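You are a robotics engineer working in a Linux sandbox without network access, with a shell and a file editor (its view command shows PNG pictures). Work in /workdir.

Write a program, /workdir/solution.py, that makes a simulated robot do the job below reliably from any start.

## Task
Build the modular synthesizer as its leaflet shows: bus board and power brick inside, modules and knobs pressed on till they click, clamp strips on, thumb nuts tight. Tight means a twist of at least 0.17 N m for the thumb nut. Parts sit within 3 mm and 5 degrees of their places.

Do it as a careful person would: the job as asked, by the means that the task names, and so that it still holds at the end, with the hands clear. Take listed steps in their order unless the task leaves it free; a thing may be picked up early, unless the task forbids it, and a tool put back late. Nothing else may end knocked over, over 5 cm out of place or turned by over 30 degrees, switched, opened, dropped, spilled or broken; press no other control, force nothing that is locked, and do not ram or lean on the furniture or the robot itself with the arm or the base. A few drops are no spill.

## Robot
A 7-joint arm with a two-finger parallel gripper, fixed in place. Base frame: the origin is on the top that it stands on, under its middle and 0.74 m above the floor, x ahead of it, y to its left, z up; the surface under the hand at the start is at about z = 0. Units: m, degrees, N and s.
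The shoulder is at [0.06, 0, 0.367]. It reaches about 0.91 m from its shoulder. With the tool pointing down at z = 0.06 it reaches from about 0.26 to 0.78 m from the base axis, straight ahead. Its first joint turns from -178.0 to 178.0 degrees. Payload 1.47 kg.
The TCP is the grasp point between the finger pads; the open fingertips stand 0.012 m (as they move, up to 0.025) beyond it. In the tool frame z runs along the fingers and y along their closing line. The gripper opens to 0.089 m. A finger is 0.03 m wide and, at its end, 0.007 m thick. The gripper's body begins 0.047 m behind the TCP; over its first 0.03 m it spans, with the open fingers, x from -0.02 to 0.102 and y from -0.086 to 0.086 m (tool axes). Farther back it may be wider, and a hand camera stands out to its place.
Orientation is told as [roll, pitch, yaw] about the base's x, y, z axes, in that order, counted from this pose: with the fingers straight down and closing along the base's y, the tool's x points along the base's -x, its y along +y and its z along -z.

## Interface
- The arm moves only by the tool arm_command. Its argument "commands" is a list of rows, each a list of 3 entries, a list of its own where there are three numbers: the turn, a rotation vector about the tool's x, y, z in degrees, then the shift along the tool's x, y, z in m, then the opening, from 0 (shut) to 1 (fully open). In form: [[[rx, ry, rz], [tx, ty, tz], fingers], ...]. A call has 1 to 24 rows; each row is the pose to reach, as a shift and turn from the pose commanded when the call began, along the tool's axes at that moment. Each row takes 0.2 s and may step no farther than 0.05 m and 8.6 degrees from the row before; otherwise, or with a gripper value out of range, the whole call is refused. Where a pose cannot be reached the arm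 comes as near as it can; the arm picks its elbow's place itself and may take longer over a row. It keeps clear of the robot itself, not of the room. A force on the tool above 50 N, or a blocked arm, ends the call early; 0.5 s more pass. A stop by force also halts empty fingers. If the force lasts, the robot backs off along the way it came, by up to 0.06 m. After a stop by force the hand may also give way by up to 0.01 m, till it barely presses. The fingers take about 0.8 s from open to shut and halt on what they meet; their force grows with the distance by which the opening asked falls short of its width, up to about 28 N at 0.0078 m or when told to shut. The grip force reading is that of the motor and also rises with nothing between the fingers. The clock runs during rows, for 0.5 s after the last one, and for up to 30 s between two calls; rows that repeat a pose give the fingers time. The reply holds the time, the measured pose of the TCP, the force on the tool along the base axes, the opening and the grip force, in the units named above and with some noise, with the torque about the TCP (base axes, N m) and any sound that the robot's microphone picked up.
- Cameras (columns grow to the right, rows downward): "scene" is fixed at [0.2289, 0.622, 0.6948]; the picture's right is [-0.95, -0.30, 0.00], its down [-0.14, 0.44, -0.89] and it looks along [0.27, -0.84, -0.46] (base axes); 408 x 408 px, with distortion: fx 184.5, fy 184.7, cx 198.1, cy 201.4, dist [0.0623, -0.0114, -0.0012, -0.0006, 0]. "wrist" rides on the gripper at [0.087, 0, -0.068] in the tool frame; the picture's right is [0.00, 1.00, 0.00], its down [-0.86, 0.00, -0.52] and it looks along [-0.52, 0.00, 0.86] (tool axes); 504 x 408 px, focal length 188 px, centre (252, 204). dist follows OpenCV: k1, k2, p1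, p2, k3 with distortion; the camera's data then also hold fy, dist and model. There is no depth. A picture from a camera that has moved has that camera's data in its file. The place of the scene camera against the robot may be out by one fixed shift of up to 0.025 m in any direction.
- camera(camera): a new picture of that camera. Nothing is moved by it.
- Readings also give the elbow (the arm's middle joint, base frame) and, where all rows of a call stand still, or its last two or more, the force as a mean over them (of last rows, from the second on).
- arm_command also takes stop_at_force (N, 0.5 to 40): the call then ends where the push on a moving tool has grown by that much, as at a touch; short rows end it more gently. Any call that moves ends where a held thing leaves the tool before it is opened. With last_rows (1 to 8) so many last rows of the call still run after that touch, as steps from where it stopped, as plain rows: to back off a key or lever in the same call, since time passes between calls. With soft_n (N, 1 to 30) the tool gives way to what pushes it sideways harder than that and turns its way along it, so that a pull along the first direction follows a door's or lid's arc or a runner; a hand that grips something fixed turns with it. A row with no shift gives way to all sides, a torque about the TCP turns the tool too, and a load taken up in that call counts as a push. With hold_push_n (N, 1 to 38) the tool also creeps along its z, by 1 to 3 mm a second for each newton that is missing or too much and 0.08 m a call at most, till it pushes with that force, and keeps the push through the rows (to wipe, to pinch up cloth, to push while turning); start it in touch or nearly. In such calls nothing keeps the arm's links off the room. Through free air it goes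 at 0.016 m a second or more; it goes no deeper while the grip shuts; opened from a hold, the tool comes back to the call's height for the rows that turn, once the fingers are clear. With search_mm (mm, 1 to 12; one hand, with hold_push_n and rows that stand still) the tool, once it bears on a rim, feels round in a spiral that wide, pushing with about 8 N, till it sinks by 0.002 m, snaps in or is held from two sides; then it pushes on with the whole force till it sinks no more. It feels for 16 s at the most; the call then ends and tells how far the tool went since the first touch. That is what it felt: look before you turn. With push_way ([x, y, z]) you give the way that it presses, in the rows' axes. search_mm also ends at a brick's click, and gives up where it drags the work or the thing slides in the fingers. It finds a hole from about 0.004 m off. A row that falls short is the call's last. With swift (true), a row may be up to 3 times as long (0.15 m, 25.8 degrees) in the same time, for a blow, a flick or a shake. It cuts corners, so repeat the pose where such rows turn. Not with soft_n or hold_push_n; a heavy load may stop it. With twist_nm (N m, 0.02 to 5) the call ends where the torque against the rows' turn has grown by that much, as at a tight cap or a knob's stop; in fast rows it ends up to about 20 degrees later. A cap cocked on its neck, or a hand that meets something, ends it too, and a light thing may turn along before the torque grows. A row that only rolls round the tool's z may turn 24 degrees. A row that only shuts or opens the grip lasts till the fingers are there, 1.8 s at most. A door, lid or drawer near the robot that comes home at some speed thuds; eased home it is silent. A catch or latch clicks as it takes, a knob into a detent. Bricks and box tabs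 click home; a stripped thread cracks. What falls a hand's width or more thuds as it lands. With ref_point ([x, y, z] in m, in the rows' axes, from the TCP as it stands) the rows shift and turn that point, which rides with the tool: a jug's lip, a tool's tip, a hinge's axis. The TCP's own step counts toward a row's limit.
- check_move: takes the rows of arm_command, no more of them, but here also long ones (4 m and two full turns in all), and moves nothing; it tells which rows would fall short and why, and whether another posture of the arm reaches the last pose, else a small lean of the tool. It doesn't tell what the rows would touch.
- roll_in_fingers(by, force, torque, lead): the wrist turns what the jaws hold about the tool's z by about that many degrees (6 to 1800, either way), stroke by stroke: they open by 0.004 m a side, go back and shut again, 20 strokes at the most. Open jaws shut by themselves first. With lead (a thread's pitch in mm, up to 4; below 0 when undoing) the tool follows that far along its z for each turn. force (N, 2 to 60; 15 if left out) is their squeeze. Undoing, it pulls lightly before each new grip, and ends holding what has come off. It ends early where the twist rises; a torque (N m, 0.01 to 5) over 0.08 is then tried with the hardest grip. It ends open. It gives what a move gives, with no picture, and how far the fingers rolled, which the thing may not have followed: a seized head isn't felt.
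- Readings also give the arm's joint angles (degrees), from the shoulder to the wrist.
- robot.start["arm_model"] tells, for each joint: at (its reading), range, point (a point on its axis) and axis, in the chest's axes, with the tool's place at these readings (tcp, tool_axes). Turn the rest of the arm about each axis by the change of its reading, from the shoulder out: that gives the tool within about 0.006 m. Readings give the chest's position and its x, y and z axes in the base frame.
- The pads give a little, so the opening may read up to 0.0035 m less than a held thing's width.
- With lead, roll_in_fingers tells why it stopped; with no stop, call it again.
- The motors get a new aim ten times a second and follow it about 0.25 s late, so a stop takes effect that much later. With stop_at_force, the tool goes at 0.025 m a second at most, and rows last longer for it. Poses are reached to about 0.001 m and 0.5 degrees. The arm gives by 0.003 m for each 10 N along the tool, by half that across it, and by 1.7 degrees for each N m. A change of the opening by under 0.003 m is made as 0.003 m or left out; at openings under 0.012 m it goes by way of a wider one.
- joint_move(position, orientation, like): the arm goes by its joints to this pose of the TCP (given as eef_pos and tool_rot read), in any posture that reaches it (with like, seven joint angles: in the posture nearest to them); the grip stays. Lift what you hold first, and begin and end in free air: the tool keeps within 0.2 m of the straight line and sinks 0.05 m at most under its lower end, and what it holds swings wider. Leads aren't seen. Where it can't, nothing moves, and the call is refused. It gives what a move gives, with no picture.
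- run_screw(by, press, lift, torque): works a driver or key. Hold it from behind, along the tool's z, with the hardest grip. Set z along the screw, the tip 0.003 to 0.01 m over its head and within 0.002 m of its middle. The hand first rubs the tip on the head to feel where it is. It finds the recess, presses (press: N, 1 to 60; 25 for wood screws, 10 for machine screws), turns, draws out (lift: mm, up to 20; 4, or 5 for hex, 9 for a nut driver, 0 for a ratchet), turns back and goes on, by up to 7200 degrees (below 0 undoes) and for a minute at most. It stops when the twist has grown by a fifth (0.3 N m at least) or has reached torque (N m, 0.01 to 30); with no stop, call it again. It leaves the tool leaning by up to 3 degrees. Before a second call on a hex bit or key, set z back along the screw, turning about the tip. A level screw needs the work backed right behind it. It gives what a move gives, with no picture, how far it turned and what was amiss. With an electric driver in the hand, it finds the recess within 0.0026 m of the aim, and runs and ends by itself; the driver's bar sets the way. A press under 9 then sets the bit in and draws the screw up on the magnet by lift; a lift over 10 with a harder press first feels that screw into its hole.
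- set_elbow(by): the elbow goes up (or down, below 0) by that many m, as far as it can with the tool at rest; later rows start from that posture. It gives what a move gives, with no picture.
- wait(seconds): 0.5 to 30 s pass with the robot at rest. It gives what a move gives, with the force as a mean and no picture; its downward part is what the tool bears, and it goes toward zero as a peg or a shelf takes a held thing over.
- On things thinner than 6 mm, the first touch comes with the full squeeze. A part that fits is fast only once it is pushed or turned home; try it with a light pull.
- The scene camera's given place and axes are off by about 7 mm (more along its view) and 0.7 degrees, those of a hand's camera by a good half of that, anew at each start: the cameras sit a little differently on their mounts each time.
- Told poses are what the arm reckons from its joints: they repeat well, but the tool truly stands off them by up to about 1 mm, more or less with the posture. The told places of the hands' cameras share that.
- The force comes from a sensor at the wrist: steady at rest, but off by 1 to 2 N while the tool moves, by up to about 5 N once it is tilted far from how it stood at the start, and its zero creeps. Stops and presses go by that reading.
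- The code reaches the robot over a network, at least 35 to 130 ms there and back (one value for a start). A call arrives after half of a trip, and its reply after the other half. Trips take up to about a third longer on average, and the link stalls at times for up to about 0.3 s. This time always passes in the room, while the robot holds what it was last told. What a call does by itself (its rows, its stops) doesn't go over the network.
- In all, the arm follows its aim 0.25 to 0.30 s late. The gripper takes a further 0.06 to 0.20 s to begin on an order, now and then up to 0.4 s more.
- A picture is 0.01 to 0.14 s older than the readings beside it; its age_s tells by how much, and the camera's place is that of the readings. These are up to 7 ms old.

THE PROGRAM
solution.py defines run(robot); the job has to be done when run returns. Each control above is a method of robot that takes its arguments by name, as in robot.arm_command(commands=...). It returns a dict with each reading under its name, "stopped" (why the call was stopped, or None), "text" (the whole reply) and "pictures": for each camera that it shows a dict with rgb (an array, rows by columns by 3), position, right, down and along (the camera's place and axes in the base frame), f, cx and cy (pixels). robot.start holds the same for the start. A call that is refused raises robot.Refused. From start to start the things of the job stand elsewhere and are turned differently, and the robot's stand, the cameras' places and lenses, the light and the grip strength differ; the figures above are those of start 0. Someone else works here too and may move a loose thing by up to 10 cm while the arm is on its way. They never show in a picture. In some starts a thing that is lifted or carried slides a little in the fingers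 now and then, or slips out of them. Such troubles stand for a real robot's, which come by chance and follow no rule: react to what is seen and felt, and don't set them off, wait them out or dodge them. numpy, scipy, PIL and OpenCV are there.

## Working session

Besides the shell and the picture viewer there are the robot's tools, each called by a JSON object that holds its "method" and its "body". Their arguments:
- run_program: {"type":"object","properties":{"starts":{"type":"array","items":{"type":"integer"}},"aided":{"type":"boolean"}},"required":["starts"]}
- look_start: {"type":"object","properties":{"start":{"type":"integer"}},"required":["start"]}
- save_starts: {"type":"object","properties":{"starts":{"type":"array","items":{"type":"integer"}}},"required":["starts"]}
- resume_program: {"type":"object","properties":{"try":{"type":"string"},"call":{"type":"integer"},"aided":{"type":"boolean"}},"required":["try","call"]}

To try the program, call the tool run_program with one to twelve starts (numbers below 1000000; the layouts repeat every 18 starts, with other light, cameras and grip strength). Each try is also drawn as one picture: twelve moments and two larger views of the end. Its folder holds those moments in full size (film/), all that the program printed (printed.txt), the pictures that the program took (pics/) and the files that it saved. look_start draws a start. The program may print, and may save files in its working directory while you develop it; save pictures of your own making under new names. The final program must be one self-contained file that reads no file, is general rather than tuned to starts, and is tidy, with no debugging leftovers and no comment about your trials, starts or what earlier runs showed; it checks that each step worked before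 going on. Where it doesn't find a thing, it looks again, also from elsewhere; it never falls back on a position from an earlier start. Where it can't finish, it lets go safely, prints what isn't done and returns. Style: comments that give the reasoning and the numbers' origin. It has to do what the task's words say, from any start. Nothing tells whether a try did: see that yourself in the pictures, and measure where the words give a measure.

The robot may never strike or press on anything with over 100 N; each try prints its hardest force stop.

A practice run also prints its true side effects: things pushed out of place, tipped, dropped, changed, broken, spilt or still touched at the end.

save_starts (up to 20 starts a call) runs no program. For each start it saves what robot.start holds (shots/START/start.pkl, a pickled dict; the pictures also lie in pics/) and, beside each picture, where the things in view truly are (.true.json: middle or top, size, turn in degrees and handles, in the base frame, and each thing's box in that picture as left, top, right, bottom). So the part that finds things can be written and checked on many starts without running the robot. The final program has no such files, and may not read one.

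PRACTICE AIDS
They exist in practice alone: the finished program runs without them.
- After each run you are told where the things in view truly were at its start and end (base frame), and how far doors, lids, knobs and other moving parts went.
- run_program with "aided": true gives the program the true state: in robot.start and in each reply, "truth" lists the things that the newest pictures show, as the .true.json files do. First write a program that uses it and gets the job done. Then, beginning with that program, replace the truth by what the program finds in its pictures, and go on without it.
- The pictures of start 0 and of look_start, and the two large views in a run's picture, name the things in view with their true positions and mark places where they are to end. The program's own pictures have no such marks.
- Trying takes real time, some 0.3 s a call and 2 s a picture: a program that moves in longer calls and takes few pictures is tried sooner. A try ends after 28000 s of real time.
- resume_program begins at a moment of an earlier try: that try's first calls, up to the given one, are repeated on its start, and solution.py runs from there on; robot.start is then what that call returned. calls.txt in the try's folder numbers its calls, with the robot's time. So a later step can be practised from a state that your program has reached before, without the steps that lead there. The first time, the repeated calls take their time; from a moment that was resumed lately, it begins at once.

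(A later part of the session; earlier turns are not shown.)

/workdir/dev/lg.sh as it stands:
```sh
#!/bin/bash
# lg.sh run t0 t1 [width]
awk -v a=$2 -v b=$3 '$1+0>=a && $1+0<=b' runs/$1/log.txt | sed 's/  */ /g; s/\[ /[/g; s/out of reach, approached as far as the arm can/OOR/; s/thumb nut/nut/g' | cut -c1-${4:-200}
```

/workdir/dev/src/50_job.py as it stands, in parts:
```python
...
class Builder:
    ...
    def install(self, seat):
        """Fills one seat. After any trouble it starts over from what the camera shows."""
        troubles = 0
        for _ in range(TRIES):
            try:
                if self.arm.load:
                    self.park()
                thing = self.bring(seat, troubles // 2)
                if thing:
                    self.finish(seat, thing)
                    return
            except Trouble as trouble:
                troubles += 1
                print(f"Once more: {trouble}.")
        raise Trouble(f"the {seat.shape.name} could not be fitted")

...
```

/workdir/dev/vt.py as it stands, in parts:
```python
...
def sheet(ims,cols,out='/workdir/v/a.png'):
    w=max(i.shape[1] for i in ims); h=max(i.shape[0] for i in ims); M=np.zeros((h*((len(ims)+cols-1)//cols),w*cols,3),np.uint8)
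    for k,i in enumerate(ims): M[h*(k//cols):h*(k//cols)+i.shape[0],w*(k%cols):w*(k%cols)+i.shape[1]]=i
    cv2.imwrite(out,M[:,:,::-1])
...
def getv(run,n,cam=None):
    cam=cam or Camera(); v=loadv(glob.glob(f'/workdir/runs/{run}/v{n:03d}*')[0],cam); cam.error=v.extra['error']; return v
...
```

{"method": "run_program", "body": {"starts": [145,147,148,149,150,151,152,153], "aided": true}}

```text
start 145: the program ran to its end; ended at 2561 s after 882 calls; force stops 1, the hardest at 50 N; side effects: none; picture: runs/040_start145/film.png
truly, at the start (base frame, m): synthesizer case middle [0.474, -0.163, 0.034], turned 135.0 degrees; bus board middle [0.724, -0.042, 0.02], turned 118.0 degrees; power brick middle [0.722, -0.227, 0.013], turned 135.0 degrees; clamp strip middle [0.621, -0.034, 0.022], turned 134.0 degrees; clamp strip middle [0.588, -0.066, 0.022], turned 134.0 degrees; red oscillator module middle [0.776, -0.28, 0.026], turned 135.0 degrees; blue filter module middle [0.676, -0.38, 0.026], turned 135.0 degrees; yellow envelope module middle [0.622, -0.327, 0.026], turned 135.0 degrees; white mixer module middle [0.83, -0.334, 0.026], turned 135.0 degrees; green delay module middle [0.73, -0.434, 0.026], turned 135.0 degrees; thumb nut middle [0.301, -0.031, 0.011], turned 135.0 degrees; thumb nut middle [0.266, 0.005, 0.011], turned 135.0 degrees; thumb nut middle [0.231, 0.041, 0.011], turned 135.0 degrees; thumb nut middle [0.196, 0.076, 0.011], turned 135.0 degrees; encoder knob middle [0.379, 0.046, 0.013], turned 135.0 degrees; encoder knob middle [0.344, 0.082, 0.013], turned 135.0 degrees
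truly, at the end (base frame, m): synthesizer case middle [0.47, -0.166, 0.034], turned 134.0 degrees; clamp strip middle [0.513, -0.125, 0.054], turned 134.0 degrees; clamp strip middle [0.43, -0.206, 0.054], turned 134.0 degrees; red oscillator module middle [0.527, -0.224, 0.05], turned 134.0 degrees; blue filter module middle [0.498, -0.195, 0.05], turned 134.0 degrees; yellow envelope module middle [0.47, -0.166, 0.05], turned 134.0 degrees; white mixer module middle [0.413, -0.107, 0.05], turned 134.0 degrees; green delay module middle [0.442, -0.136, 0.05], turned 134.0 degrees; thumb nut middle [0.427, -0.038, 0.07], turned 132.0 degrees; thumb nut middle [0.513, -0.293, 0.071], turned 81.0 degrees; thumb nut middle [0.343, -0.119, 0.071], turned -3.0 degrees; encoder knob middle [0.475, -0.218, 0.06], turned -152.0 degrees; encoder knob middle [0.446, -0.189, 0.06], turned 164.0 degrees; encoder knob middle [0.494, -0.143, 0.06], turned -153.0 degrees; encoder knob middle [0.45, -0.13, 0.08], turned -147.0 degrees; encoder knob middle [0.503, -0.247, 0.06], turned -136.0 degrees
FAILED thumb nut
FAILED knob
ended

start 147: the program ran to its end; ended at 1688 s after 587 calls; force stops 0; side effects: synth nut3 on the floor; picture: runs/040_start147/film.png
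truly, at the start (base frame, m): synthesizer case middle [0.474, -0.163, 0.034], turned 135.0 degrees; bus board middle [0.64, -0.013, 0.025], turned 132.0 degrees; power brick middle [0.747, -0.216, 0.013], turned 120.0 degrees; clamp strip middle [0.599, -0.05, 0.022], turned 132.0 degrees; clamp strip middle [0.564, -0.082, 0.022], turned 132.0 degrees; red oscillator module middle [0.776, -0.28, 0.026], turned 135.0 degrees; blue filter module middle [0.676, -0.38, 0.026], turned 135.0 degrees; yellow envelope module middle [0.622, -0.327, 0.026], turned 135.0 degrees; white mixer module middle [0.83, -0.334, 0.026], turned 135.0 degrees; green delay module middle [0.73, -0.434, 0.026], turned 135.0 degrees; thumb nut middle [0.308, -0.035, 0.011], turned 136.0 degrees; thumb nut middle [0.272, -0.001, 0.011], turned 136.0 degrees; thumb nut middle [0.236, 0.034, 0.011], turned 136.0 degrees; thumb nut middle [0.2, 0.068, 0.011], turned 136.0 degrees; encoder knob middle [0.384, 0.044, 0.013], turned 136.0 degrees; encoder knob middle [0.348, 0.079, 0.013], turned 136.0 degrees
truly, at the end (base frame, m): synthesizer case middle [0.469, -0.162, 0.034], turned 133.0 degrees; bus board middle [0.451, -0.18, 0.019], turned 133.0 degrees; power brick middle [0.488, -0.144, 0.017], turned 133.0 degrees; clamp strip middle [0.426, -0.201, 0.055], turned 133.0 degrees; clamp strip middle [0.511, -0.122, 0.055], turned 133.0 degrees; red oscillator module middle [0.525, -0.222, 0.05], turned 133.0 degrees; blue filter module middle [0.497, -0.192, 0.05], turned 133.0 degrees; yellow envelope module middle [0.469, -0.162, 0.051], turned 133.0 degrees; white mixer module middle [0.413, -0.103, 0.05], turned 133.0 degrees; green delay module middle [0.441, -0.132, 0.05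], turned 133.0 degrees; thumb nut middle [0.054, -0.275, 0.012], turned 165.0 degrees; encoder knob middle [0.473, -0.214, 0.06], turned -136.0 degrees; encoder knob middle [0.501, -0.244, 0.06], turned -31.0 degrees; encoder knob middle [0.445, -0.185, 0.061], turned 107.0 degrees; encoder knob middle [0.389, -0.125, 0.06], turned -27.0 degrees; encoder knob middle [0.417, -0.155, 0.06], turned -151.0 degrees
The synthesizer is built.

start 148: the program ran to its end; ended at 1852 s after 636 calls; force stops 0; side effects: none; picture: runs/040_start148/film.png
truly, at the start (base frame, m): synthesizer case middle [0.22, -0.35, 0.034], turned 90.0 degrees; bus board middle [0.46, -0.436, 0.017], turned 73.0 degrees; power brick middle [0.346, -0.587, 0.013], turned 11.0 degrees; clamp strip middle [0.404, -0.328, 0.022], turned 87.0 degrees; clamp strip middle [0.357, -0.326, 0.022], turned 87.0 degrees; red oscillator module middle [0.361, -0.653, 0.026], turned 87.0 degrees; blue filter module middle [0.219, -0.647, 0.026], turned 87.0 degrees; yellow envelope module middle [0.045, -0.567, 0.022], turned -161.0 degrees; white mixer module middle [0.357, -0.729, 0.026], turned 87.0 degrees; green delay module middle [0.215, -0.723, 0.026], turned 87.0 degrees; thumb nut middle [0.195, -0.142, 0.011], turned 90.0 degrees; thumb nut middle [0.195, -0.092, 0.011], turned 90.0 degrees; thumb nut middle [0.195, -0.042, 0.011], turned 90.0 degrees; encoder knob middle [0.305, -0.142, 0.013], turned 90.0 degrees; encoder knob middle [0.305, -0.092, 0.013], turned 90.0 degrees; encoder knob middle [0.25, -0.092, 0.013], turned 90.0 degrees
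truly, at the end (base frame, m): synthesizer case middle [0.219, -0.35, 0.034], turned 90.0 degrees; clamp strip middle [0.161, -0.351, 0.054], turned 90.0 degrees; clamp strip middle [0.277, -0.35, 0.054], turned 90.0 degrees; red oscillator module middle [0.219, -0.431, 0.05], turned 90.0 degrees; blue filter module middle [0.219, -0.391, 0.05], turned 90.0 degrees; yellow envelope module middle [0.219, -0.35, 0.05], turned 90.0 degrees; white mixer module middle [0.219, -0.268, 0.05], turned 90.0 degrees; green delay module middle [0.219, -0.309, 0.05], turned 90.0 degrees; thumb nut middle [0.277, -0.228, 0.07], turned -47.0 degrees; thumb nut middle [0.286, -0.055, 0.011], turned -156.0 degrees; thumb nut middle [0.226, -0.072, 0.011], turned -138.0 degrees; thumb nut middle [0.161, -0.472, 0.071], turned 60.0 degrees; encoder knob middle [0.305, -0.142, 0.013], turned 90.0 degrees; encoder knob middle [0.254, -0.084, 0.013], turned 92.0 degrees; encoder knob middle [0.303, -0.037, 0.013], turned 91.0 degrees; encoder knob middle [0.305, 0.008, 0.013], turned 90.0 degrees
FAILED thumb nut
FAILED thumb nut
ended

start 149: the program ran to its end; ended at 1637 s after 608 calls; force stops 0; side effects: none; picture: runs/040_start149/film.png
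truly, at the start (base frame, m): synthesizer case middle [0.474, -0.163, 0.034], turned 135.0 degrees; bus board middle [0.533, 0.115, 0.016], turned -54.0 degrees; power brick middle [0.746, -0.178, 0.013], turned -113.0 degrees; clamp strip middle [0.597, -0.02, 0.022], turned 143.0 degrees; clamp strip middle [0.568, -0.057, 0.022], turned 143.0 degrees; red oscillator module middle [0.775, -0.266, 0.026], turned 135.0 degrees; blue filter module middle [0.676, -0.367, 0.026], turned 135.0 degrees; yellow envelope module middle [0.622, -0.314, 0.026], turned 135.0 degrees; white mixer module middle [0.83, -0.32, 0.026], turned 135.0 degrees; green delay module middle [0.73, -0.421, 0.026], turned 135.0 degrees; thumb nut middle [0.294, -0.04, 0.011], turned 132.0 degrees; thumb nut middle [0.261, -0.003, 0.011], turned 132.0 degrees; thumb nut middle [0.228, 0.034, 0.011], turned 132.0 degrees; thumb nut middle [0.195, 0.072, 0.011], turned 132.0 degrees; encoder knob middle [0.376, 0.033, 0.013], turned 132.0 degrees; encoder knob middle [0.343, 0.07, 0.013], turned 132.0 degrees
truly, at the end (base frame, m): synthesizer case middle [0.473, -0.164, 0.034], turned 134.0 degrees; bus board middle [0.454, -0.182, 0.019], turned -46.0 degrees; power brick middle [0.492, -0.146, 0.017], turned -46.0 degrees; clamp strip middle [0.513, -0.124, 0.054], turned 134.0 degrees; clamp strip middle [0.431, -0.206, 0.054], turned 134.0 degrees; red oscillator module middle [0.529, -0.223, 0.05], turned 134.0 degrees; blue filter module middle [0.501, -0.194, 0.05], turned 134.0 degrees; yellow envelope module middle [0.473, -0.164, 0.05], turned 134.0 degrees; white mixer module middle [0.416, -0.105, 0.05], turned 134.0 degrees; green delay module middle [0.444, -0.135,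 0.05], turned 134.0 degrees; thumb nut middle [0.346, -0.117, 0.071], turned -77.0 degrees; thumb nut middle [0.43, -0.037, 0.071], turned 100.0 degrees; thumb nut middle [0.516, -0.292, 0.071], turned 117.0 degrees; encoder knob middle [0.496, -0.141, 0.06], turned -140.0 degrees; encoder knob middle [0.449, -0.187, 0.06], turned 161.0 degrees; encoder knob middle [0.392, -0.128, 0.06], turned -161.0 degrees
FAILED thumb nut
The synthesizer is built.

start 150: the program ran to its end; ended at 2129 s after 748 calls; force stops 0; side effects: synth nut1 on the floor; picture: runs/040_start150/film.png
truly, at the start (base frame, m): synthesizer case middle [0.47, -0.155, 0.034], turned 136.0 degrees; bus board middle [0.655, 0.01, 0.025], turned 143.0 degrees; power brick middle [0.74, -0.219, 0.013], turned -159.0 degrees; clamp strip middle [0.621, -0.034, 0.022], turned 143.0 degrees; clamp strip middle [0.593, -0.071, 0.022], turned 143.0 degrees; red oscillator module middle [0.776, -0.28, 0.026], turned 135.0 degrees; blue filter module middle [0.676, -0.38, 0.026], turned 135.0 degrees; yellow envelope module middle [0.622, -0.327, 0.026], turned 135.0 degrees; white mixer module middle [0.83, -0.334, 0.026], turned 135.0 degrees; green delay module middle [0.73, -0.434, 0.026], turned 135.0 degrees; thumb nut middle [0.309, -0.033, 0.011], turned 135.0 degrees; thumb nut middle [0.274, 0.002, 0.011], turned 135.0 degrees; thumb nut middle [0.238, 0.038, 0.011], turned 135.0 degrees; thumb nut middle [0.203, 0.073, 0.011], turned 135.0 degrees; encoder knob middle [0.387, 0.045, 0.013], turned 135.0 degrees; encoder knob middle [0.351, 0.08, 0.013], turned 135.0 degrees
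truly, at the end (base frame, m): synthesizer case middle [0.469, -0.155, 0.034], turned 136.0 degrees; clamp strip middle [0.429, -0.197, 0.054], turned 136.0 degrees; clamp strip middle [0.51, -0.114, 0.054], turned 136.0 degrees; red oscillator module middle [0.527, -0.212, 0.05], turned 136.0 degrees; blue filter module middle [0.498, -0.183, 0.05], turned 136.0 degrees; yellow envelope module middle [0.469, -0.155, 0.05], turned 136.0 degrees; white mixer module middle [0.411, -0.098, 0.05], turned 136.0 degrees; green delay module middle [0.44, -0.126, 0.05], turned 136.0 degrees; thumb nut middle [0.516, -0.281, 0.07], turned 127.0 degrees; thumb nut middle [0.341, -0.111, 0.07], turned 61.0 degrees; thumb nut middle [0.422, -0.028, 0.07], turned 89.0 degrees; encoder knob middle [0.417, -0.15, 0.06], turned -144.0 degrees; encoder knob middle [0.492, -0.131, 0.06], turned 151.0 degrees; encoder knob middle [0.475, -0.207, 0.06], turned -12.0 degrees; encoder knob middle [0.504, -0.235, 0.06], turned -164.0 degrees; encoder knob middle [0.446, -0.178, 0.06], turned -149.0 degrees
FAILED thumb nut
FAILED knob
ended

start 151: the program ran to its end; ended at 2402 s after 785 calls; force stops 0; side effects: none; picture: runs/040_start151/film.png
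truly, at the start (base frame, m): synthesizer case middle [0.22, -0.35, 0.034], turned 90.0 degrees; bus board middle [0.464, -0.37, 0.025], turned 87.0 degrees; power brick middle [0.35, -0.571, 0.013], turned 90.0 degrees; clamp strip middle [0.409, -0.368, 0.022], turned 87.0 degrees; clamp strip middle [0.362, -0.366, 0.022], turned 87.0 degrees; red oscillator module middle [0.351, -0.647, 0.026], turned 90.0 degrees; blue filter module middle [0.209, -0.647, 0.026], turned 90.0 degrees; yellow envelope module middle [0.209, -0.571, 0.026], turned 90.0 degrees; white mixer module middle [0.351, -0.723, 0.026], turned 90.0 degrees; green delay module middle [0.209, -0.723, 0.026], turned 90.0 degrees; thumb nut middle [0.195, -0.142, 0.011], turned 90.0 degrees; thumb nut middle [0.195, -0.092, 0.011], turned 90.0 degrees; thumb nut middle [0.195, -0.042, 0.011], turned 90.0 degrees; thumb nut middle [0.195, 0.008, 0.011], turned 90.0 degrees; encoder knob middle [0.305, -0.142, 0.013], turned 90.0 degrees; encoder knob middle [0.305, -0.092, 0.013], turned 90.0 degrees
truly, at the end (base frame, m): synthesizer case middle [0.219, -0.35, 0.034], turned 90.0 degrees; bus board middle [0.193, -0.35, 0.019], turned 90.0 degrees; power brick middle [0.244, -0.35, 0.017], turned 90.0 degrees; clamp strip middle [0.277, -0.35, 0.054], turned 90.0 degrees; clamp strip middle [0.161, -0.352, 0.054], turned 90.0 degrees; red oscillator module middle [0.219, -0.432, 0.05], turned 90.0 degrees; blue filter module middle [0.219, -0.391, 0.05], turned 90.0 degrees; yellow envelope module middle [0.219, -0.35, 0.05], turned 90.0 degrees; white mixer module middle [0.218, -0.269, 0.05], turned 90.0 degrees; green delay module middle [0.218, -0.309, 0.05], turned 90.0 degrees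; thumb nut middle [0.161, -0.472, 0.071], turned -45.0 degrees; thumb nut middle [0.276, -0.228, 0.071], turned -12.0 degrees; thumb nut middle [0.277, -0.472, 0.071], turned -109.0 degrees; thumb nut middle [0.16, -0.228, 0.07], turned 60.0 degrees; encoder knob middle [0.186, -0.35, 0.06], turned 179.0 degrees; encoder knob middle [0.305, -0.092, 0.013], turned 90.0 degrees
FAILED knob
The synthesizer is built.

start 152: the program ran to its end; ended at 1793 s after 649 calls; force stops 0; side effects: none; picture: runs/040_start152/film.png
truly, at the start (base frame, m): synthesizer case middle [0.22, -0.4, 0.034], turned 90.0 degrees; bus board middle [0.472, -0.314, 0.012], turned 111.0 degrees; power brick middle [0.359, -0.62, 0.013], turned 90.0 degrees; clamp strip middle [0.389, -0.414, 0.022], turned 91.0 degrees; clamp strip middle [0.342, -0.415, 0.022], turned 91.0 degrees; red oscillator module middle [0.36, -0.696, 0.026], turned 90.0 degrees; blue filter module middle [0.218, -0.695, 0.026], turned 90.0 degrees; yellow envelope module middle [0.214, -0.608, 0.026], turned 102.0 degrees; white mixer module middle [0.359, -0.772, 0.026], turned 90.0 degrees; green delay module middle [0.217, -0.771, 0.026], turned 90.0 degrees; thumb nut middle [0.167, -0.191, 0.011], turned 84.0 degrees; thumb nut middle [0.172, -0.142, 0.011], turned 84.0 degrees; thumb nut middle [0.177, -0.092, 0.011], turned 84.0 degrees; thumb nut middle [0.182, -0.042, 0.011], turned 84.0 degrees; knob tray middle [0.229, -0.122, 0.006], turned 84.0 degrees; strip rest middle [0.398, -0.414, 0.009], turned 91.0 degrees
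truly, at the end (base frame, m): synthesizer case middle [0.233, -0.391, 0.034], turned 141.0 degrees; bus board middle [0.217, -0.412, 0.019], turned 141.0 degrees; power brick middle [0.25, -0.371, 0.017], turned 142.0 degrees; clamp strip middle [0.262, -0.352, 0.071], turned 137.0 degrees; clamp strip middle [0.196, -0.436, 0.054], turned 141.0 degrees; red oscillator module middle [0.297, -0.442, 0.05], turned 141.0 degrees; blue filter module middle [0.265, -0.417, 0.05], turned 141.0 degrees; yellow envelope module middle [0.233, -0.391, 0.05], turned 141.0 degrees; white mixer module middle [0.169, -0.341, 0.05], turned 141.0 degrees; green delay module middle [0.201, -0.366, 0.051], turned 142.0 degrees; thumb nut middle [0.102, -0.361, 0.07], turned 128.0 degrees; thumb nut middle [0.379, -0.12, 0.007], turned 134.0 degrees; thumb nut middle [0.292, -0.513, 0.071], turned 65.0 degrees; thumb nut middle [0.174, -0.27, 0.07], turned 67.0 degrees; encoder knob middle [0.254, -0.366, 0.06], turned -136.0 degrees; encoder knob middle [0.149, -0.366, 0.06], turned -165.0 degrees
FAILED thumb nut
The synthesizer is built.

start 153: the program ran to its end; ended at 2282 s after 716 calls; force stops 1, the hardest at 50 N; side effects: none; picture: runs/040_start153/film.png
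truly, at the start (base frame, m): synthesizer case middle [0.474, -0.155, 0.034], turned 137.0 degrees; bus board middle [0.631, 0.02, 0.025], turned 141.0 degrees; power brick middle [0.7, -0.222, 0.013], turned -140.0 degrees; clamp strip middle [0.597, -0.023, 0.022], turned 141.0 degrees; clamp strip middle [0.568, -0.06, 0.022], turned 141.0 degrees; red oscillator module middle [0.776, -0.28, 0.026], turned 135.0 degrees; blue filter module middle [0.676, -0.38, 0.026], turned 135.0 degrees; yellow envelope module middle [0.622, -0.327, 0.026], turned 135.0 degrees; white mixer module middle [0.83, -0.334, 0.026], turned 135.0 degrees; green delay module middle [0.73, -0.434, 0.026], turned 135.0 degrees; thumb nut middle [0.309, -0.033, 0.011], turned 135.0 degrees; thumb nut middle [0.274, 0.002, 0.011], turned 135.0 degrees; thumb nut middle [0.238, 0.038, 0.011], turned 135.0 degrees; thumb nut middle [0.203, 0.073, 0.011], turned 135.0 degrees; encoder knob middle [0.387, 0.045, 0.013], turned 135.0 degrees; encoder knob middle [0.351, 0.08, 0.013], turned 135.0 degrees
truly, at the end (base frame, m): synthesizer case middle [0.473, -0.156, 0.034], turned 137.0 degrees; bus board middle [0.455, -0.175, 0.019], turned 137.0 degrees; power brick middle [0.491, -0.138, 0.017], turned -44.0 degrees; clamp strip middle [0.434, -0.199, 0.054], turned 137.0 degrees; clamp strip middle [0.513, -0.114, 0.054], turned 136.0 degrees; red oscillator module middle [0.532, -0.212, 0.05], turned 137.0 degrees; blue filter module middle [0.502, -0.184, 0.05], turned 137.0 degrees; yellow envelope module middle [0.473, -0.156, 0.05], turned 137.0 degrees; white mixer module middle [0.413, -0.1, 0.05], turned 137.0 degrees; green delay module middle [0.443, -0.128, 0.05],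 turned 137.0 degrees; thumb nut middle [0.601, -0.198, 0.07], turned -89.0 degrees; thumb nut middle [0.424, -0.03, 0.071], turned 84.0 degrees; thumb nut middle [0.522, -0.282, 0.071], turned 91.0 degrees; thumb nut middle [0.371, 0.002, 0.011], turned 157.0 degrees; encoder knob middle [0.391, -0.124, 0.06], turned -84.0 degrees; encoder knob middle [0.495, -0.132, 0.06], turned 164.0 degrees
FAILED thumb nut
The synthesizer is built.
```

```bash
cd /workdir; for d in runs/040*; do echo "## $d"; grep -a '!!\|REFUSED\|Traceback\|force above\|blocked' $d/log.txt | sed 's/ F \[.*\] stopped/ stopped/; s/Once more: //; s/  */ /g; s/thumb nut/nut/; s/!! //' | grep -v " DROP" | cut -c1-80 | awk '{printf "%s | ",$0} /RECOVERED|FAILED/{print ""}'; echo; done
```

```text
## runs/040_start145
 452.2 LIES tilt 180 [-41.6 -28.2 56.5 y-142.8] |  452.2 the nut slipped out of the fingers. |  497.8 RECOVERED nut 70 | 
 520.5 LIES tilt 92 [96.0 -79.8 11.4 y156.8] |  520.5 LIES tilt 180 [-40.0 -30.4 56.5 y-141.2] |  520.5 the nut slipped out of the fingers. |  567.7 RECOVERED nut 70 | 
 628.9 the nut is not where it was. |  674.4 LIES tilt 90 [91.3 -83.3 11.4 y154.2] |  674.4 the nut slipped out of the fingers. |  787.8 the hand did not get over the nut. |  829.0 RECOVERED nut 261 | 
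1023.2 no nut is to be found. | 1267.0 no nut is to be found. | 1430.6 FAILED nut time | 
1491.6 the knob could not be brought over its seat. | 1574.8 the knob slipped out of the fingers. | 1628.8 RECOVERED knob 75 | 
1714.6 the knob could not be brought over its seat. | 1833.2 the knob slipped out of the fingers. | 1954.7 RECOVERED knob 147 | 
2321.9 the knob is not where it was. | 2350.6 the knob is not where it was. | 2561.0 FAILED knob time | 
2561.0 Traceback (most recent call last): | Traceback (most recent call last): | 
## runs/040_start147
 472.6 LIES tilt 14 [-99.1 37.0 58.4 y-44.5] |  472.6 the nut slipped out of the fingers. |  515.9 RECOVERED nut 65 | 
 536.7 LIES tilt 180 [228.9 2.9 11.2 y145.5 T0.3] |  536.7 LIES tilt 14 [-99.4 39.2 58.7 y-44.5 T0.3] |  536.7 the nut slipped out of the fingers. |  587.5 RECOVERED nut 72 | 
 628.2 LIES tilt 180 [223.4 -5.9 11.0 y136.4] |  628.2 LIES tilt 14 [-98.7 35.5 58.4 y-43.6] |  628.2 the nut slipped out of the fingers. |  661.6 the nut is not where it was. |  729.4 the fingers did not get hold of the nut. |  759.8 the nut is not where it was. |  876.3 RECOVERED nut 289 | 
 893.3 the nut is not where it was. |  992.8 the nut slipped out of the fingers. | 1021.7 the nut is not where it was. | 1128.8 RECOVERED nut 252 | 
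1154.4 the knob slipped out of the fingers. | 1207.1 RECOVERED knob 78 | 
1313.1 the knob slipped out of the fingers. | 1411.7 RECOVERED knob 123 | 
1427.9 the knob slipped out of the fingers. | 1456.1 REFUSED joint_move was refused: it found no way there; nothing moved | 1514.9 RECOVERED knob 103 | 
1585.3 the knob slipped out of the fingers. | 1686.6 RECOVERED knob 129 | 
1687.6 The synthesizer is built. | 
## runs/040_start148
 465.1 LIES tilt 180 [297.7 -65.2 10.0 y111.4] |  465.1 the nut slipped out of the fingers. |  522.9 RECOVERED nut 76 | 
 547.6 LIES tilt 180 [299.1 -64.6 11.2 y111.6] |  547.6 the nut slipped out of the fingers. |  588.8 the fingers did not get hold of the nut. |  641.4 RECOVERED nut 118 | 
 666.5 LIES tilt 180 [297.0 -65.5 11.1 y113.4] |  666.5 LIES tilt 180 [282.6 -13.6 11.0 y132.4] |  666.5 the nut slipped out of the fingers. |  691.6 the nut is not where it was. |  719.1 the nut is not where it was. |  747.3 the nut is not where it was. |  786.2 the fingers did not get hold of the nut. |  970.6 the fingers did not get hold of the nut. | 1176.7 the fingers did not get hold of the nut. | 1246.5 FAILED nut time | 
1280.1 LIES tilt 180 [296.0 -65.5 11.1 y114.4] | 1280.1 LIES tilt 180 [278.5 -5.6 11.0 y132.4] | 1280.1 the nut slipped out of the fingers. | 1324.2 the fingers did not get hold of the nut. | 1498.9 the fingers did not get hold of the nut. | 1682.2 the fingers did not get hold of the nut. | 1852.4 FAILED nut time | 
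1852.4 Traceback (most recent call last): | Traceback (most recent call last): | 
## runs/040_start149
 418.7 the nut slipped out of the fingers. |  470.5 RECOVERED nut 69 | 
 498.0 LIES tilt 180 [266.7 -15.8 11.2 y-89.2] |  498.0 the nut slipped out of the fingers. |  543.8 RECOVERED nut 73 | 
 561.6 LIES tilt 180 [266.4 -15.7 11.5 y-89.2] |  561.6 the nut slipped out of the fingers. |  711.4 RECOVERED nut 168 | 
 944.7 no nut is to be found. | 1215.0 the nut is not where it was. | 1315.7 the nut is not where it was. | 1315.7 FAILED nut time | 
1346.7 the knob slipped out of the fingers. | 1398.1 RECOVERED knob 82 | 
1637.1 The synthesizer is built. | 
## runs/040_start150
 437.6 the nut slipped out of the fingers. |  476.8 RECOVERED nut 59 | 
 493.6 the nut slipped out of the fingers. |  541.8 RECOVERED nut 65 | 
 551.0 the nut is not where it was. |  576.7 LIES tilt 34 [812.5 379.2 -732.2 y-88.9 T0.3] |  576.7 the nut slipped out of the fingers. |  612.6 RECOVERED nut 71 | 
 848.9 no nut is to be found. | 1018.1 the nut is not where it was. | 1219.4 FAILED nut time | 
1341.4 the knob slipped out of the fingers. | 1402.6 RECOVERED knob 82 | 
1423.2 the knob slipped out of the fingers. | 1467.3 RECOVERED knob 65 | 
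1541.5 the knob is not where it was. | 1560.5 the fingers did not get hold of the knob. | 1596.4 the fingers did not get hold of the knob. | 1665.4 the fingers did not get hold of the knob. | 1698.8 the fingers did not get hold of the knob. | 1776.1 the knob is not where it was. | 1865.9 the fingers did not get hold of the knob. | 2129.0 FAILED knob time | 
2129.0 Traceback (most recent call last): | Traceback (most recent call last): | 
## runs/040_start151
 362.0 the nut slipped out of the fingers. |  419.5 RECOVERED nut 78 | 
 437.9 the nut slipped out of the fingers. |  489.6 RECOVERED nut 70 | 
 516.4 LIES tilt 180 [111.9 141.7 6.9 y19.3] |  516.4 the nut slipped out of the fingers. |  552.7 RECOVERED nut 63 | 
 615.2 LIES tilt 180 [-247.2 205.5 7.9 y-49.9 T0.3] |  615.2 the nut slipped out of the fingers. |  677.0 the nut is not where it was. |  718.3 the nut is not where it was. |  839.4 RECOVERED nut 287 | 
1066.6 the knob could not be brought over its seat. | 1174.9 the knob could not be brought over its seat. | 1277.3 the knob slipped out of the fingers. | 1342.0 RECOVERED knob 86 | 
1374.3 the knob slipped out of the fingers. | 1696.4 no knob is to be found. | 1949.9 FAILED knob time | 
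2338.1 the knob slipped out of the fingers. | 2400.8 RECOVERED knob 451 | 
2401.9 The synthesizer is built. | 
## runs/040_start152
 104.2 the power brick slipped out of the fingers. |  419.2 the nut slipped out of the fingers. |  442.2 the nut is not where it was. |  474.4 RECOVERED nut 73 | 
 499.4 the nut slipped out of the fingers. |  519.3 the nut is not where it was. |  537.9 the fingers did not get hold of the nut. |  587.4 RECOVERED nut 113 | 
 614.2 the nut slipped out of the fingers. |  711.6 RECOVERED nut 124 | 
 721.9 the nut is not where it was. |  751.8 LIES tilt 180 [18.3 -16.3 56.9 y52.8 T0.4] |  751.8 the nut slipped out of the fingers. | 1181.4 the nut slipped out of the fingers. | 1225.2 the fingers did not get hold of the nut. | 1312.5 FAILED nut time | 
1524.1 the knob slipped out of the fingers. | 1706.8 RECOVERED knob 208 | 
1730.5 the knob slipped out of the fingers. | 1792.0 RECOVERED knob 85 | 
1793.0 The synthesizer is built. | 
## runs/040_start153
 459.1 LIES tilt 148 [159.3 33.1 11.1 y-95.3] |  459.1 the nut slipped out of the fingers. |  499.6 RECOVERED nut 56 | 
 525.7 the nut is not where it was. |  537.5 the nut is not where it was. |  560.4 LIES tilt 148 [159.1 34.3 10.4 y-94.9] |  560.4 LIES tilt 46 [179.6 -57.3 13.6 y-17.9] |  560.4 the nut slipped out of the fingers. |  602.0 the fingers did not get hold of the nut. |  692.9 RECOVERED nut 193 | 
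 939.5 the hand did not get over the nut. |  972.9 the fingers did not get hold of the nut. | 1170.8 LIES tilt 180 [300.7 20.6 10.6 y176.6] | 1170.8 the nut slipped out of the fingers. | 1222.6 the fingers did not get hold of the nut. | 1312.8 FAILED nut time | 
1396.0 LIES tilt 180 [303.6 21.9 10.6 y178.6] | 1396.0 LIES tilt 14 [180.9 -53.7 11.9 y21.6] | 1396.0 the nut slipped out of the fingers. | 1612.2 RECOVERED nut 299 | 
1772.6 the knob slipped out of the fingers. | 1815.0 RECOVERED knob 66 | 
1855.2 a pose is out of reach. | 2051.3 the knob is not where it was. | 2168.0 the knob is not where it was. | 2281.9 The synthesizer is built. | 
```

```bash
cd /workdir; grep -av "^ *[0-9.]* *#.*arm_" runs/040_start148/log.txt | awk '$1>465 && $1<1000' | grep -av " survey$\| case True\| load " | sed 's/kno0[^]]*\]//g; s/tra0[^]]*\]//g; s/thumb nut/nut/g; s/  */ /g' | grep -av "v[0-9]* survey" | cut -c1-170 | head -90
```

```text
 465.1 !! LIES tilt 180 [297.7 -65.2 10.0 y111.4]
 465.1 !! Once more: the nut slipped out of the fingers.
 467.8 #209 join0 [203.3 -0.6 183.3 y-131.2 T14.9] F [0.4, -0.3, -0.6] w 0.0 [-42 -24 -1 164 -1 55 0] 
 469.1 #211 v61 locate nut tilt 180 [297.7 -65.2 10.0 y111.4]
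 469.1 confirm thu False [0.0] [209.0 2.1 3.2 y-137.0] moved [0. 0.]
 469.1 note thu0.88[360.3 26.8 0.6 y-89.6] thu0.88[310.0 27.0 0.7 y-89.6] thu0.77[208.6 27.2 0.6 y-89.6] thu/side/0.87[293.2 -64.2 -0.8 y134.6 T24.9]
 482.3 #214 v62 locate nut tilt 180 [297.7 -65.2 10.0 y111.4]
 482.3 confirm thu True 61 [0.89, 0.73] [358.2 25.9 2.8 y-89.6] moved [3.2 0. ]
 482.3 take thu tool on part [3.7 -0.0 32.4 y-0.0 T25.0] open 34 tool [198.2 4.8 36.4 y-60.0 T25.0]
 487.5 #216 join0 [342.8 6.9 165.4 y-149.7 T25.1] F [0.2, -0.2, -0.5] w 34.0 [-21 -32 -1 174 17 59 26] 
 489.2 #218 v63 take nut tilt 180 [297.7 -65.2 10.0 y111.4]
 489.2 confirm thu True 62 [0.6, 0.8] [357.6 26.6 2.8 y-149.6] moved [0.9 0. ]
 498.9 #222 v64 aim_at nut tilt 180 [297.7 -65.2 10.0 y111.4]
 502.4 lowered True off [0.32 0.43 0.91]
 522.9 #227 v65 bring nut tilt 180 [298.9 -65.0 11.0 y111.4]
 522.9 sits nut True 0.76 [0.8 -0.2 0.1 y-0.0]
 522.9 === done nut [-122. 58. 58.] real 619 cpu 93
 522.9 !! RECOVERED nut 76
 522.9 === install nut [122. -58. 58.] real 619 cpu 93
 531.0 #230 v66 locate nut tilt 180 [299.1 -64.6 11.2 y111.6]
 531.0 confirm thu True 61 [0.88, 0.77] [308.9 26.5 3.9 y-89.4] moved [3.3 0. ]
 531.0 take thu tool on part [3.7 -0.0 32.4 y-0.0 T25.0] open 34 tool [199.7 -43.2 36.4 y-15.0 T25.0]
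 536.1 #232 join0 [304.4 10.0 166.5 y-104.5 T24.8] F [0.3, 0.1, -0.3] w 34.4 [-17 -23 0 168 0 60 -1] 
 537.7 #234 v67 take nut tilt 180 [299.1 -64.6 11.2 y111.6]
 537.7 confirm thu True 66 [0.77, 0.67] [308.9 26.4 3.9 y-104.4] moved [0.1 0. ]
 544.6 !! DROP thu 2 of 16 [288.1 0.3 120.4 y-117.2 T24.4]
 547.6 !! LIES tilt 180 [299.1 -64.6 11.2 y111.6]
 547.6 !! Once more: the nut slipped out of the fingers.
 550.4 #241 join0 [329.0 6.1 181.9 y-152.4 T15.0] F [0.3, 0.0, -0.6] w 0.0 [-10 -40 0 175 2 61 50] 
 551.7 #243 v68 locate nut tilt 180 [299.1 -64.6 11.2 y111.6]
 551.7 confirm thu False [0.13] [309.9 25.9 3.9 y-117.1] moved [0. 0.]
 551.7 note thu0.84[297.7 -61.4 0.1 y-93.0 T20.2] thu0.83[208.6 27.5 2.1 y-89.4] thu/head/0.85[303.2 20.0 2.2 y-89.4]
 557.4 #245 v69 locate nut tilt 180 [299.1 -64.6 11.2 y111.6]
 557.4 confirm thu/head/ True 68 [0.77, 0.81] [299.3 -64.8 4.2 y-93.0] moved [ 5.6 20.4]
 557.4 take thu/head/ tool on part [12.7 -0.0 32.6 y-0.0 T30.0] open 34 tool [296.8 -44.4 36.6 y41.4 T30.0]
 577.3 #247 v70 take nut tilt 180 [299.1 -64.6 11.2 y111.6]
 577.3 confirm thu/head/ True 69 [0.45, 0.54] [298.1 -63.7 4.2 y-48.0] moved [1.6 0. ]
 588.8 !! Once more: the fingers did not get hold of the nut.
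 591.9 #253 v71 locate nut tilt 180 [298.1 -63.6 11.2 y113.6]
 591.9 confirm thu/head/ False [0.84] [298.1 -63.7 4.2 y-48.0] moved [0. 0.]
 591.9 note thu0.94[208.5 29.1 2.0 y-89.4] thu0.89[301.9 19.6 1.9 y-89.4] thu/head/0.85[298.0 -62.2 1.1 y-89.4]
 599.8 #255 v72 locate nut tilt 180 [298.1 -63.6 11.2 y113.6]
 599.8 confirm thu True 71 [0.86, 0.9] [208.9 26.2 4.0 y-89.4] moved [3.5 0. ]
 599.8 take thu tool on part [5.1 -0.0 32.6 y-0.0 T32.0] open 34 tool [197.8 -137.9 36.6 y60.0 T32.0]
 607.9 #258 v73 take nut tilt 180 [298.1 -63.6 11.2 y113.6]
 607.9 confirm thu True 72 [0.89, 0.71] [208.8 25.8 4.0 y-29.4] moved [0.4 0. ]
 618.1 #262 v74 aim_at nut tilt 180 [298.1 -63.6 11.2 y113.6]
 621.4 lowered True off [-0.62 0.78 -0.04]
 641.4 #267 v75 bring nut tilt 180 [298.3 -62.6 11.1 y113.9]
 641.4 sits nut True 0.86 [0.7 0.8 0.1 y-0.0]
 641.4 === done nut [122. -58. 58.] real 771 cpu 125
 641.4 !! RECOVERED nut 118
 641.4 === install nut [122. 58. 58.] real 771 cpu 125
 644.4 #269 join0 [301.5 30.7 166.3 y-108.6 T29.8] F [0.5, -0.3, -0.3] w 29.2 [-20 -22 1 168 0 64 -1] 
 645.8 #271 v76 locate nut tilt 180 [297.0 -65.5 11.1 y113.4]
 645.8 confirm thu True 71 [0.79, 0.84] [299.8 14.7 3.9 y-89.6] moved [3.8 0. ]
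 645.8 take thu tool on part [2.6 -0.0 31.8 y-0.0 T18.0] open 34 tool [208.2 -51.3 35.8 y-15.0 T18.0]
 651.7 #273 join0 [296.8 3.2 165.5 y-104.3 T18.0] F [0.2, -0.2, -0.3] w 34.4 [-18 -30 1 172 -1 56 -3] 
 653.3 #275 v77 take nut tilt 180 [297.0 -65.5 11.1 y113.4]
 653.3 confirm thu True 76 [0.82, 0.72] [300.1 14.9 3.9 y-104.6] moved [0.3 0. ]
 663.6 !! DROP thu 4 of 14 [228.5 2.0 120.2 y-135.0 T17.6]
 666.5 !! LIES tilt 180 [297.0 -65.5 11.1 y113.4]
 666.5 !! LIES tilt 180 [282.6 -13.6 11.0 y132.4]
 666.5 !! Once more: the nut slipped out of the fingers.
 668.3 #282 v78 locate nut tilt 180 [297.0 -65.5 11.1 y113.4] nut tilt 180 [282.6 -13.6 11.0 y132.4]
 668.3 confirm thu False [0.0] [279.7 10.8 3.9 y-135.0] moved [0. 0.]
 668.3 note thu0.97[281.0 -16.6 1.8 y-88.5 T16.8]
 675.8 #284 v79 locate nut tilt 180 [297.0 -65.5 11.1 y113.4] nut tilt 180 [282.6 -13.6 11.0 y132.4]
 675.8 confirm thu True 78 [0.94, 0.63] [280.2 -17.6 4.0 y-87.7 T19.1] moved [2.5 2.3]
 675.8 take thu tool on part [13.1 -0.0 32.6 y-0.0 T32.0] open 34 tool [232.4 -76.5 38.2 y-69.6 T20.5]
 691.6 #286 v80 take nut tilt 180 [297.0 -65.5 11.1 y113.4] nut tilt 180 [282.6 -13.6 11.0 y132.4]
 691.6 confirm thu/head/ True 79 [0.69, 0.76] [283.1 -13.8 4.0 y-165.8] moved [ 4.8 19. ]
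 691.6 !! Once more: the nut is not where it was.
 699.1 #288 v81 locate nut tilt 180 [297.0 -65.5 11.1 y113.4] nut tilt 180 [282.6 -13.6 11.0 y132.4]
 699.1 confirm thu/head/ True 71 [0.82, 0.8] [296.3 -65.6 4.1 y-89.6] moved [3.4 0. ]
 699.1 take thu/head/ tool on part [4.7 -0.0 31.6 y-0.0 T30.0] open 30 tool [290.6 -53.5 35.6 y15.0 T30.0]
 719.1 #290 v82 take nut tilt 180 [297.0 -65.5 11.1 y113.4] nut tilt 180 [282.6 -13.6 11.0 y132.4]
 719.1 confirm thu/head/ False 81 [0.8, 0.22] [296.3 -65.6 4.1 y-74.6] moved [0. 0.]
 719.1 !! Once more: the nut is not where it was.
 726.8 #292 v83 locate nut tilt 180 [297.0 -65.5 11.1 y113.4] nut tilt 180 [282.6 -13.6 11.0 y132.4]
 726.8 confirm thu/head/ True 81 [0.7, 0.88] [295.9 -66.0 4.1 y-74.6] moved [0.5 0. ]
 726.8 take thu/head/ tool on part [4.7 -0.0 31.6 y-0.0 T30.0] open 30 tool [291.0 -53.8 35.6 y15.0 T30.0]
 747.3 #294 v84 take nut tilt 180 [297.0 -65.5 11.1 y113.4] nut tilt 180 [282.6 -13.6 11.0 y132.4]
 747.3 confirm thu/head/ False 83 [0.88, 0.45] [295.9 -66.0 4.1 y-74.6] moved [0. 0.]
 747.3 !! Once more: the nut is not where it was.
 754.5 #296 v85 locate nut tilt 180 [297.0 -65.5 11.1 y113.4] nut tilt 180 [282.6 -13.6 11.0 y132.4]
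 754.5 confirm thu/head/ True 83 [0.81, 0.78] [296.4 -65.8 4.1 y-74.6] moved [0.5 0. ]
 754.5 take thu/head/ tool on part [12.7 -0.0 32.6 y-0.0 T30.0] open 30 tool [295.3 -45.6 36.6 y45.0 T30.0]
 776.4 #298 v86 take nut tilt 180 [297.0 -65.5 11.1 y113.4] nut tilt 180 [282.6 -13.6 11.0 y132.4]
 776.4 confirm thu/head/ False 85 [0.78, 0.0] [296.4 -65.8 4.1 y-44.6] moved [0. 0.]
```

```bash
cd /workdir; dev/lg.sh 040_start148 557 590 250 | cut -c1-200; dev/lg.sh 040_start148 754 790 250 | cut -c1-200 | grep -v " v[0-9]"; python3 - <<'E'
exec(open('/workdir/dev/vt.py').read())
ims=[]
for n in (69,70,82,86):
    v=getv('040_start148',n); ims.append(cv2.resize((255*(v.image/255)**(1/1.6)).astype(np.uint8),None,fx=1.4,fy=1.4))
sheet(ims,2)
E
```

```text
 557.4 #244 arm_6 [327.1 -65.1 103.2 y-135.8 T29.7] F [0.1, 0.1, -0.5] w 0.0 [-7 8 -1 151 3 50 32] 
 557.4 #245 v69 locate nut tilt 180 [299.1 -64.6 11.2 y111.6]
 557.4 confirm thu/head/ True 68 [0.77, 0.81] [299.3 -64.8 4.2 y-93.0] moved [5.6 20.4]
 557.4 take thu/head/ tool on part [12.7 -0.0 32.6 y-0.0 T30.0] open 34 tool [296.8 -44.4 36.6 y41.4 T30.0]
 577.3 #246 arm_16 [318.7 -86.3 64.6 y-48.2 T29.9] F [0.1, 0.0, -0.4] w 34.0 [0 17 4 151 -30 41 -11] 
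 577.3 #247 v70 take nut tilt 180 [299.1 -64.6 11.2 y111.6]
 577.3 confirm thu/head/ True 69 [0.45, 0.54] [298.1 -63.7 4.2 y-48.0] moved [1.6 0. ]
 584.7 #248 arm_9 [306.7 -73.8 36.8 y-48.2 T29.9] F [0.4, 0.0, -0.1] w 34.0 [0 22 0 152 -35 35 -7] 
 586.1 #249 arm_2 [307.0 -74.9 38.1 y-48.2 T29.8] F [1.1, 1.3, 3.6] w 18.9 [0 22 1 152 -35 36 -7] 
 588.0 #250 arm_2 [307.0 -74.8 38.3 y-48.2 T29.9] F [0.4, 0.1, -0.5] w 34.0 [0 22 1 152 -35 36 -8] 
 588.8 #251 arm_1 [317.0 -84.6 64.8 y-48.2 T29.9] F [0.3, 0.2, -0.1] w 34.0 [-1 16 4 151 -30 41 -11] 
 588.8 !! Once more: the fingers did not get hold of the nut.
 754.5 #295 arm_8 [296.5 -53.5 106.6 y-103.2 T29.7] F [0.5, 0.3, -0.2] w 30.0 [-11 6 -3 153 0 50 0] 
 754.5 confirm thu/head/ True 83 [0.81, 0.78] [296.4 -65.8 4.1 y-74.6] moved [0.5 0. ]
 754.5 take thu/head/ tool on part [12.7 -0.0 32.6 y-0.0 T30.0] open 30 tool [295.3 -45.6 36.6 y45.0 T30.0]
 776.4 #297 arm_12 [316.3 -85.6 64.0 y-44.9 T29.9] F [0.4, 0.1, -0.3] w 30.0 [-1 16 4 152 -33 40 -11] 
 776.4 confirm thu/head/ False 85 [0.78, 0.0] [296.4 -65.8 4.1 y-44.6] moved [0. 0.]
 782.5 #299 arm_10 [305.6 -74.6 37.0 y-44.7 T29.9] F [0.3, 0.1, -0.4] w 30.0 [-3 22 3 152 -40 35 -6] 
 783.9 #300 arm_2 [306.2 -75.8 38.2 y-44.7 T29.8] F [1.2, 1.1, 3.1] w 18.1 [-3 21 3 152 -40 36 -6] 
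 785.4 #301 arm_2 [305.4 -75.2 37.2 y-44.7 T29.8] F [0.2, 0.3, -0.4] w 29.6 [-3 21 3 152 -40 35 -6] 
 786.2 #302 arm_1 [317.4 -85.1 64.5 y-44.7 T29.7] F [0.5, 0.2, -0.6] w 29.6 [-3 16 7 152 -34 40 -10] 
 786.2 !! Once more: the fingers did not get hold of the nut.
```

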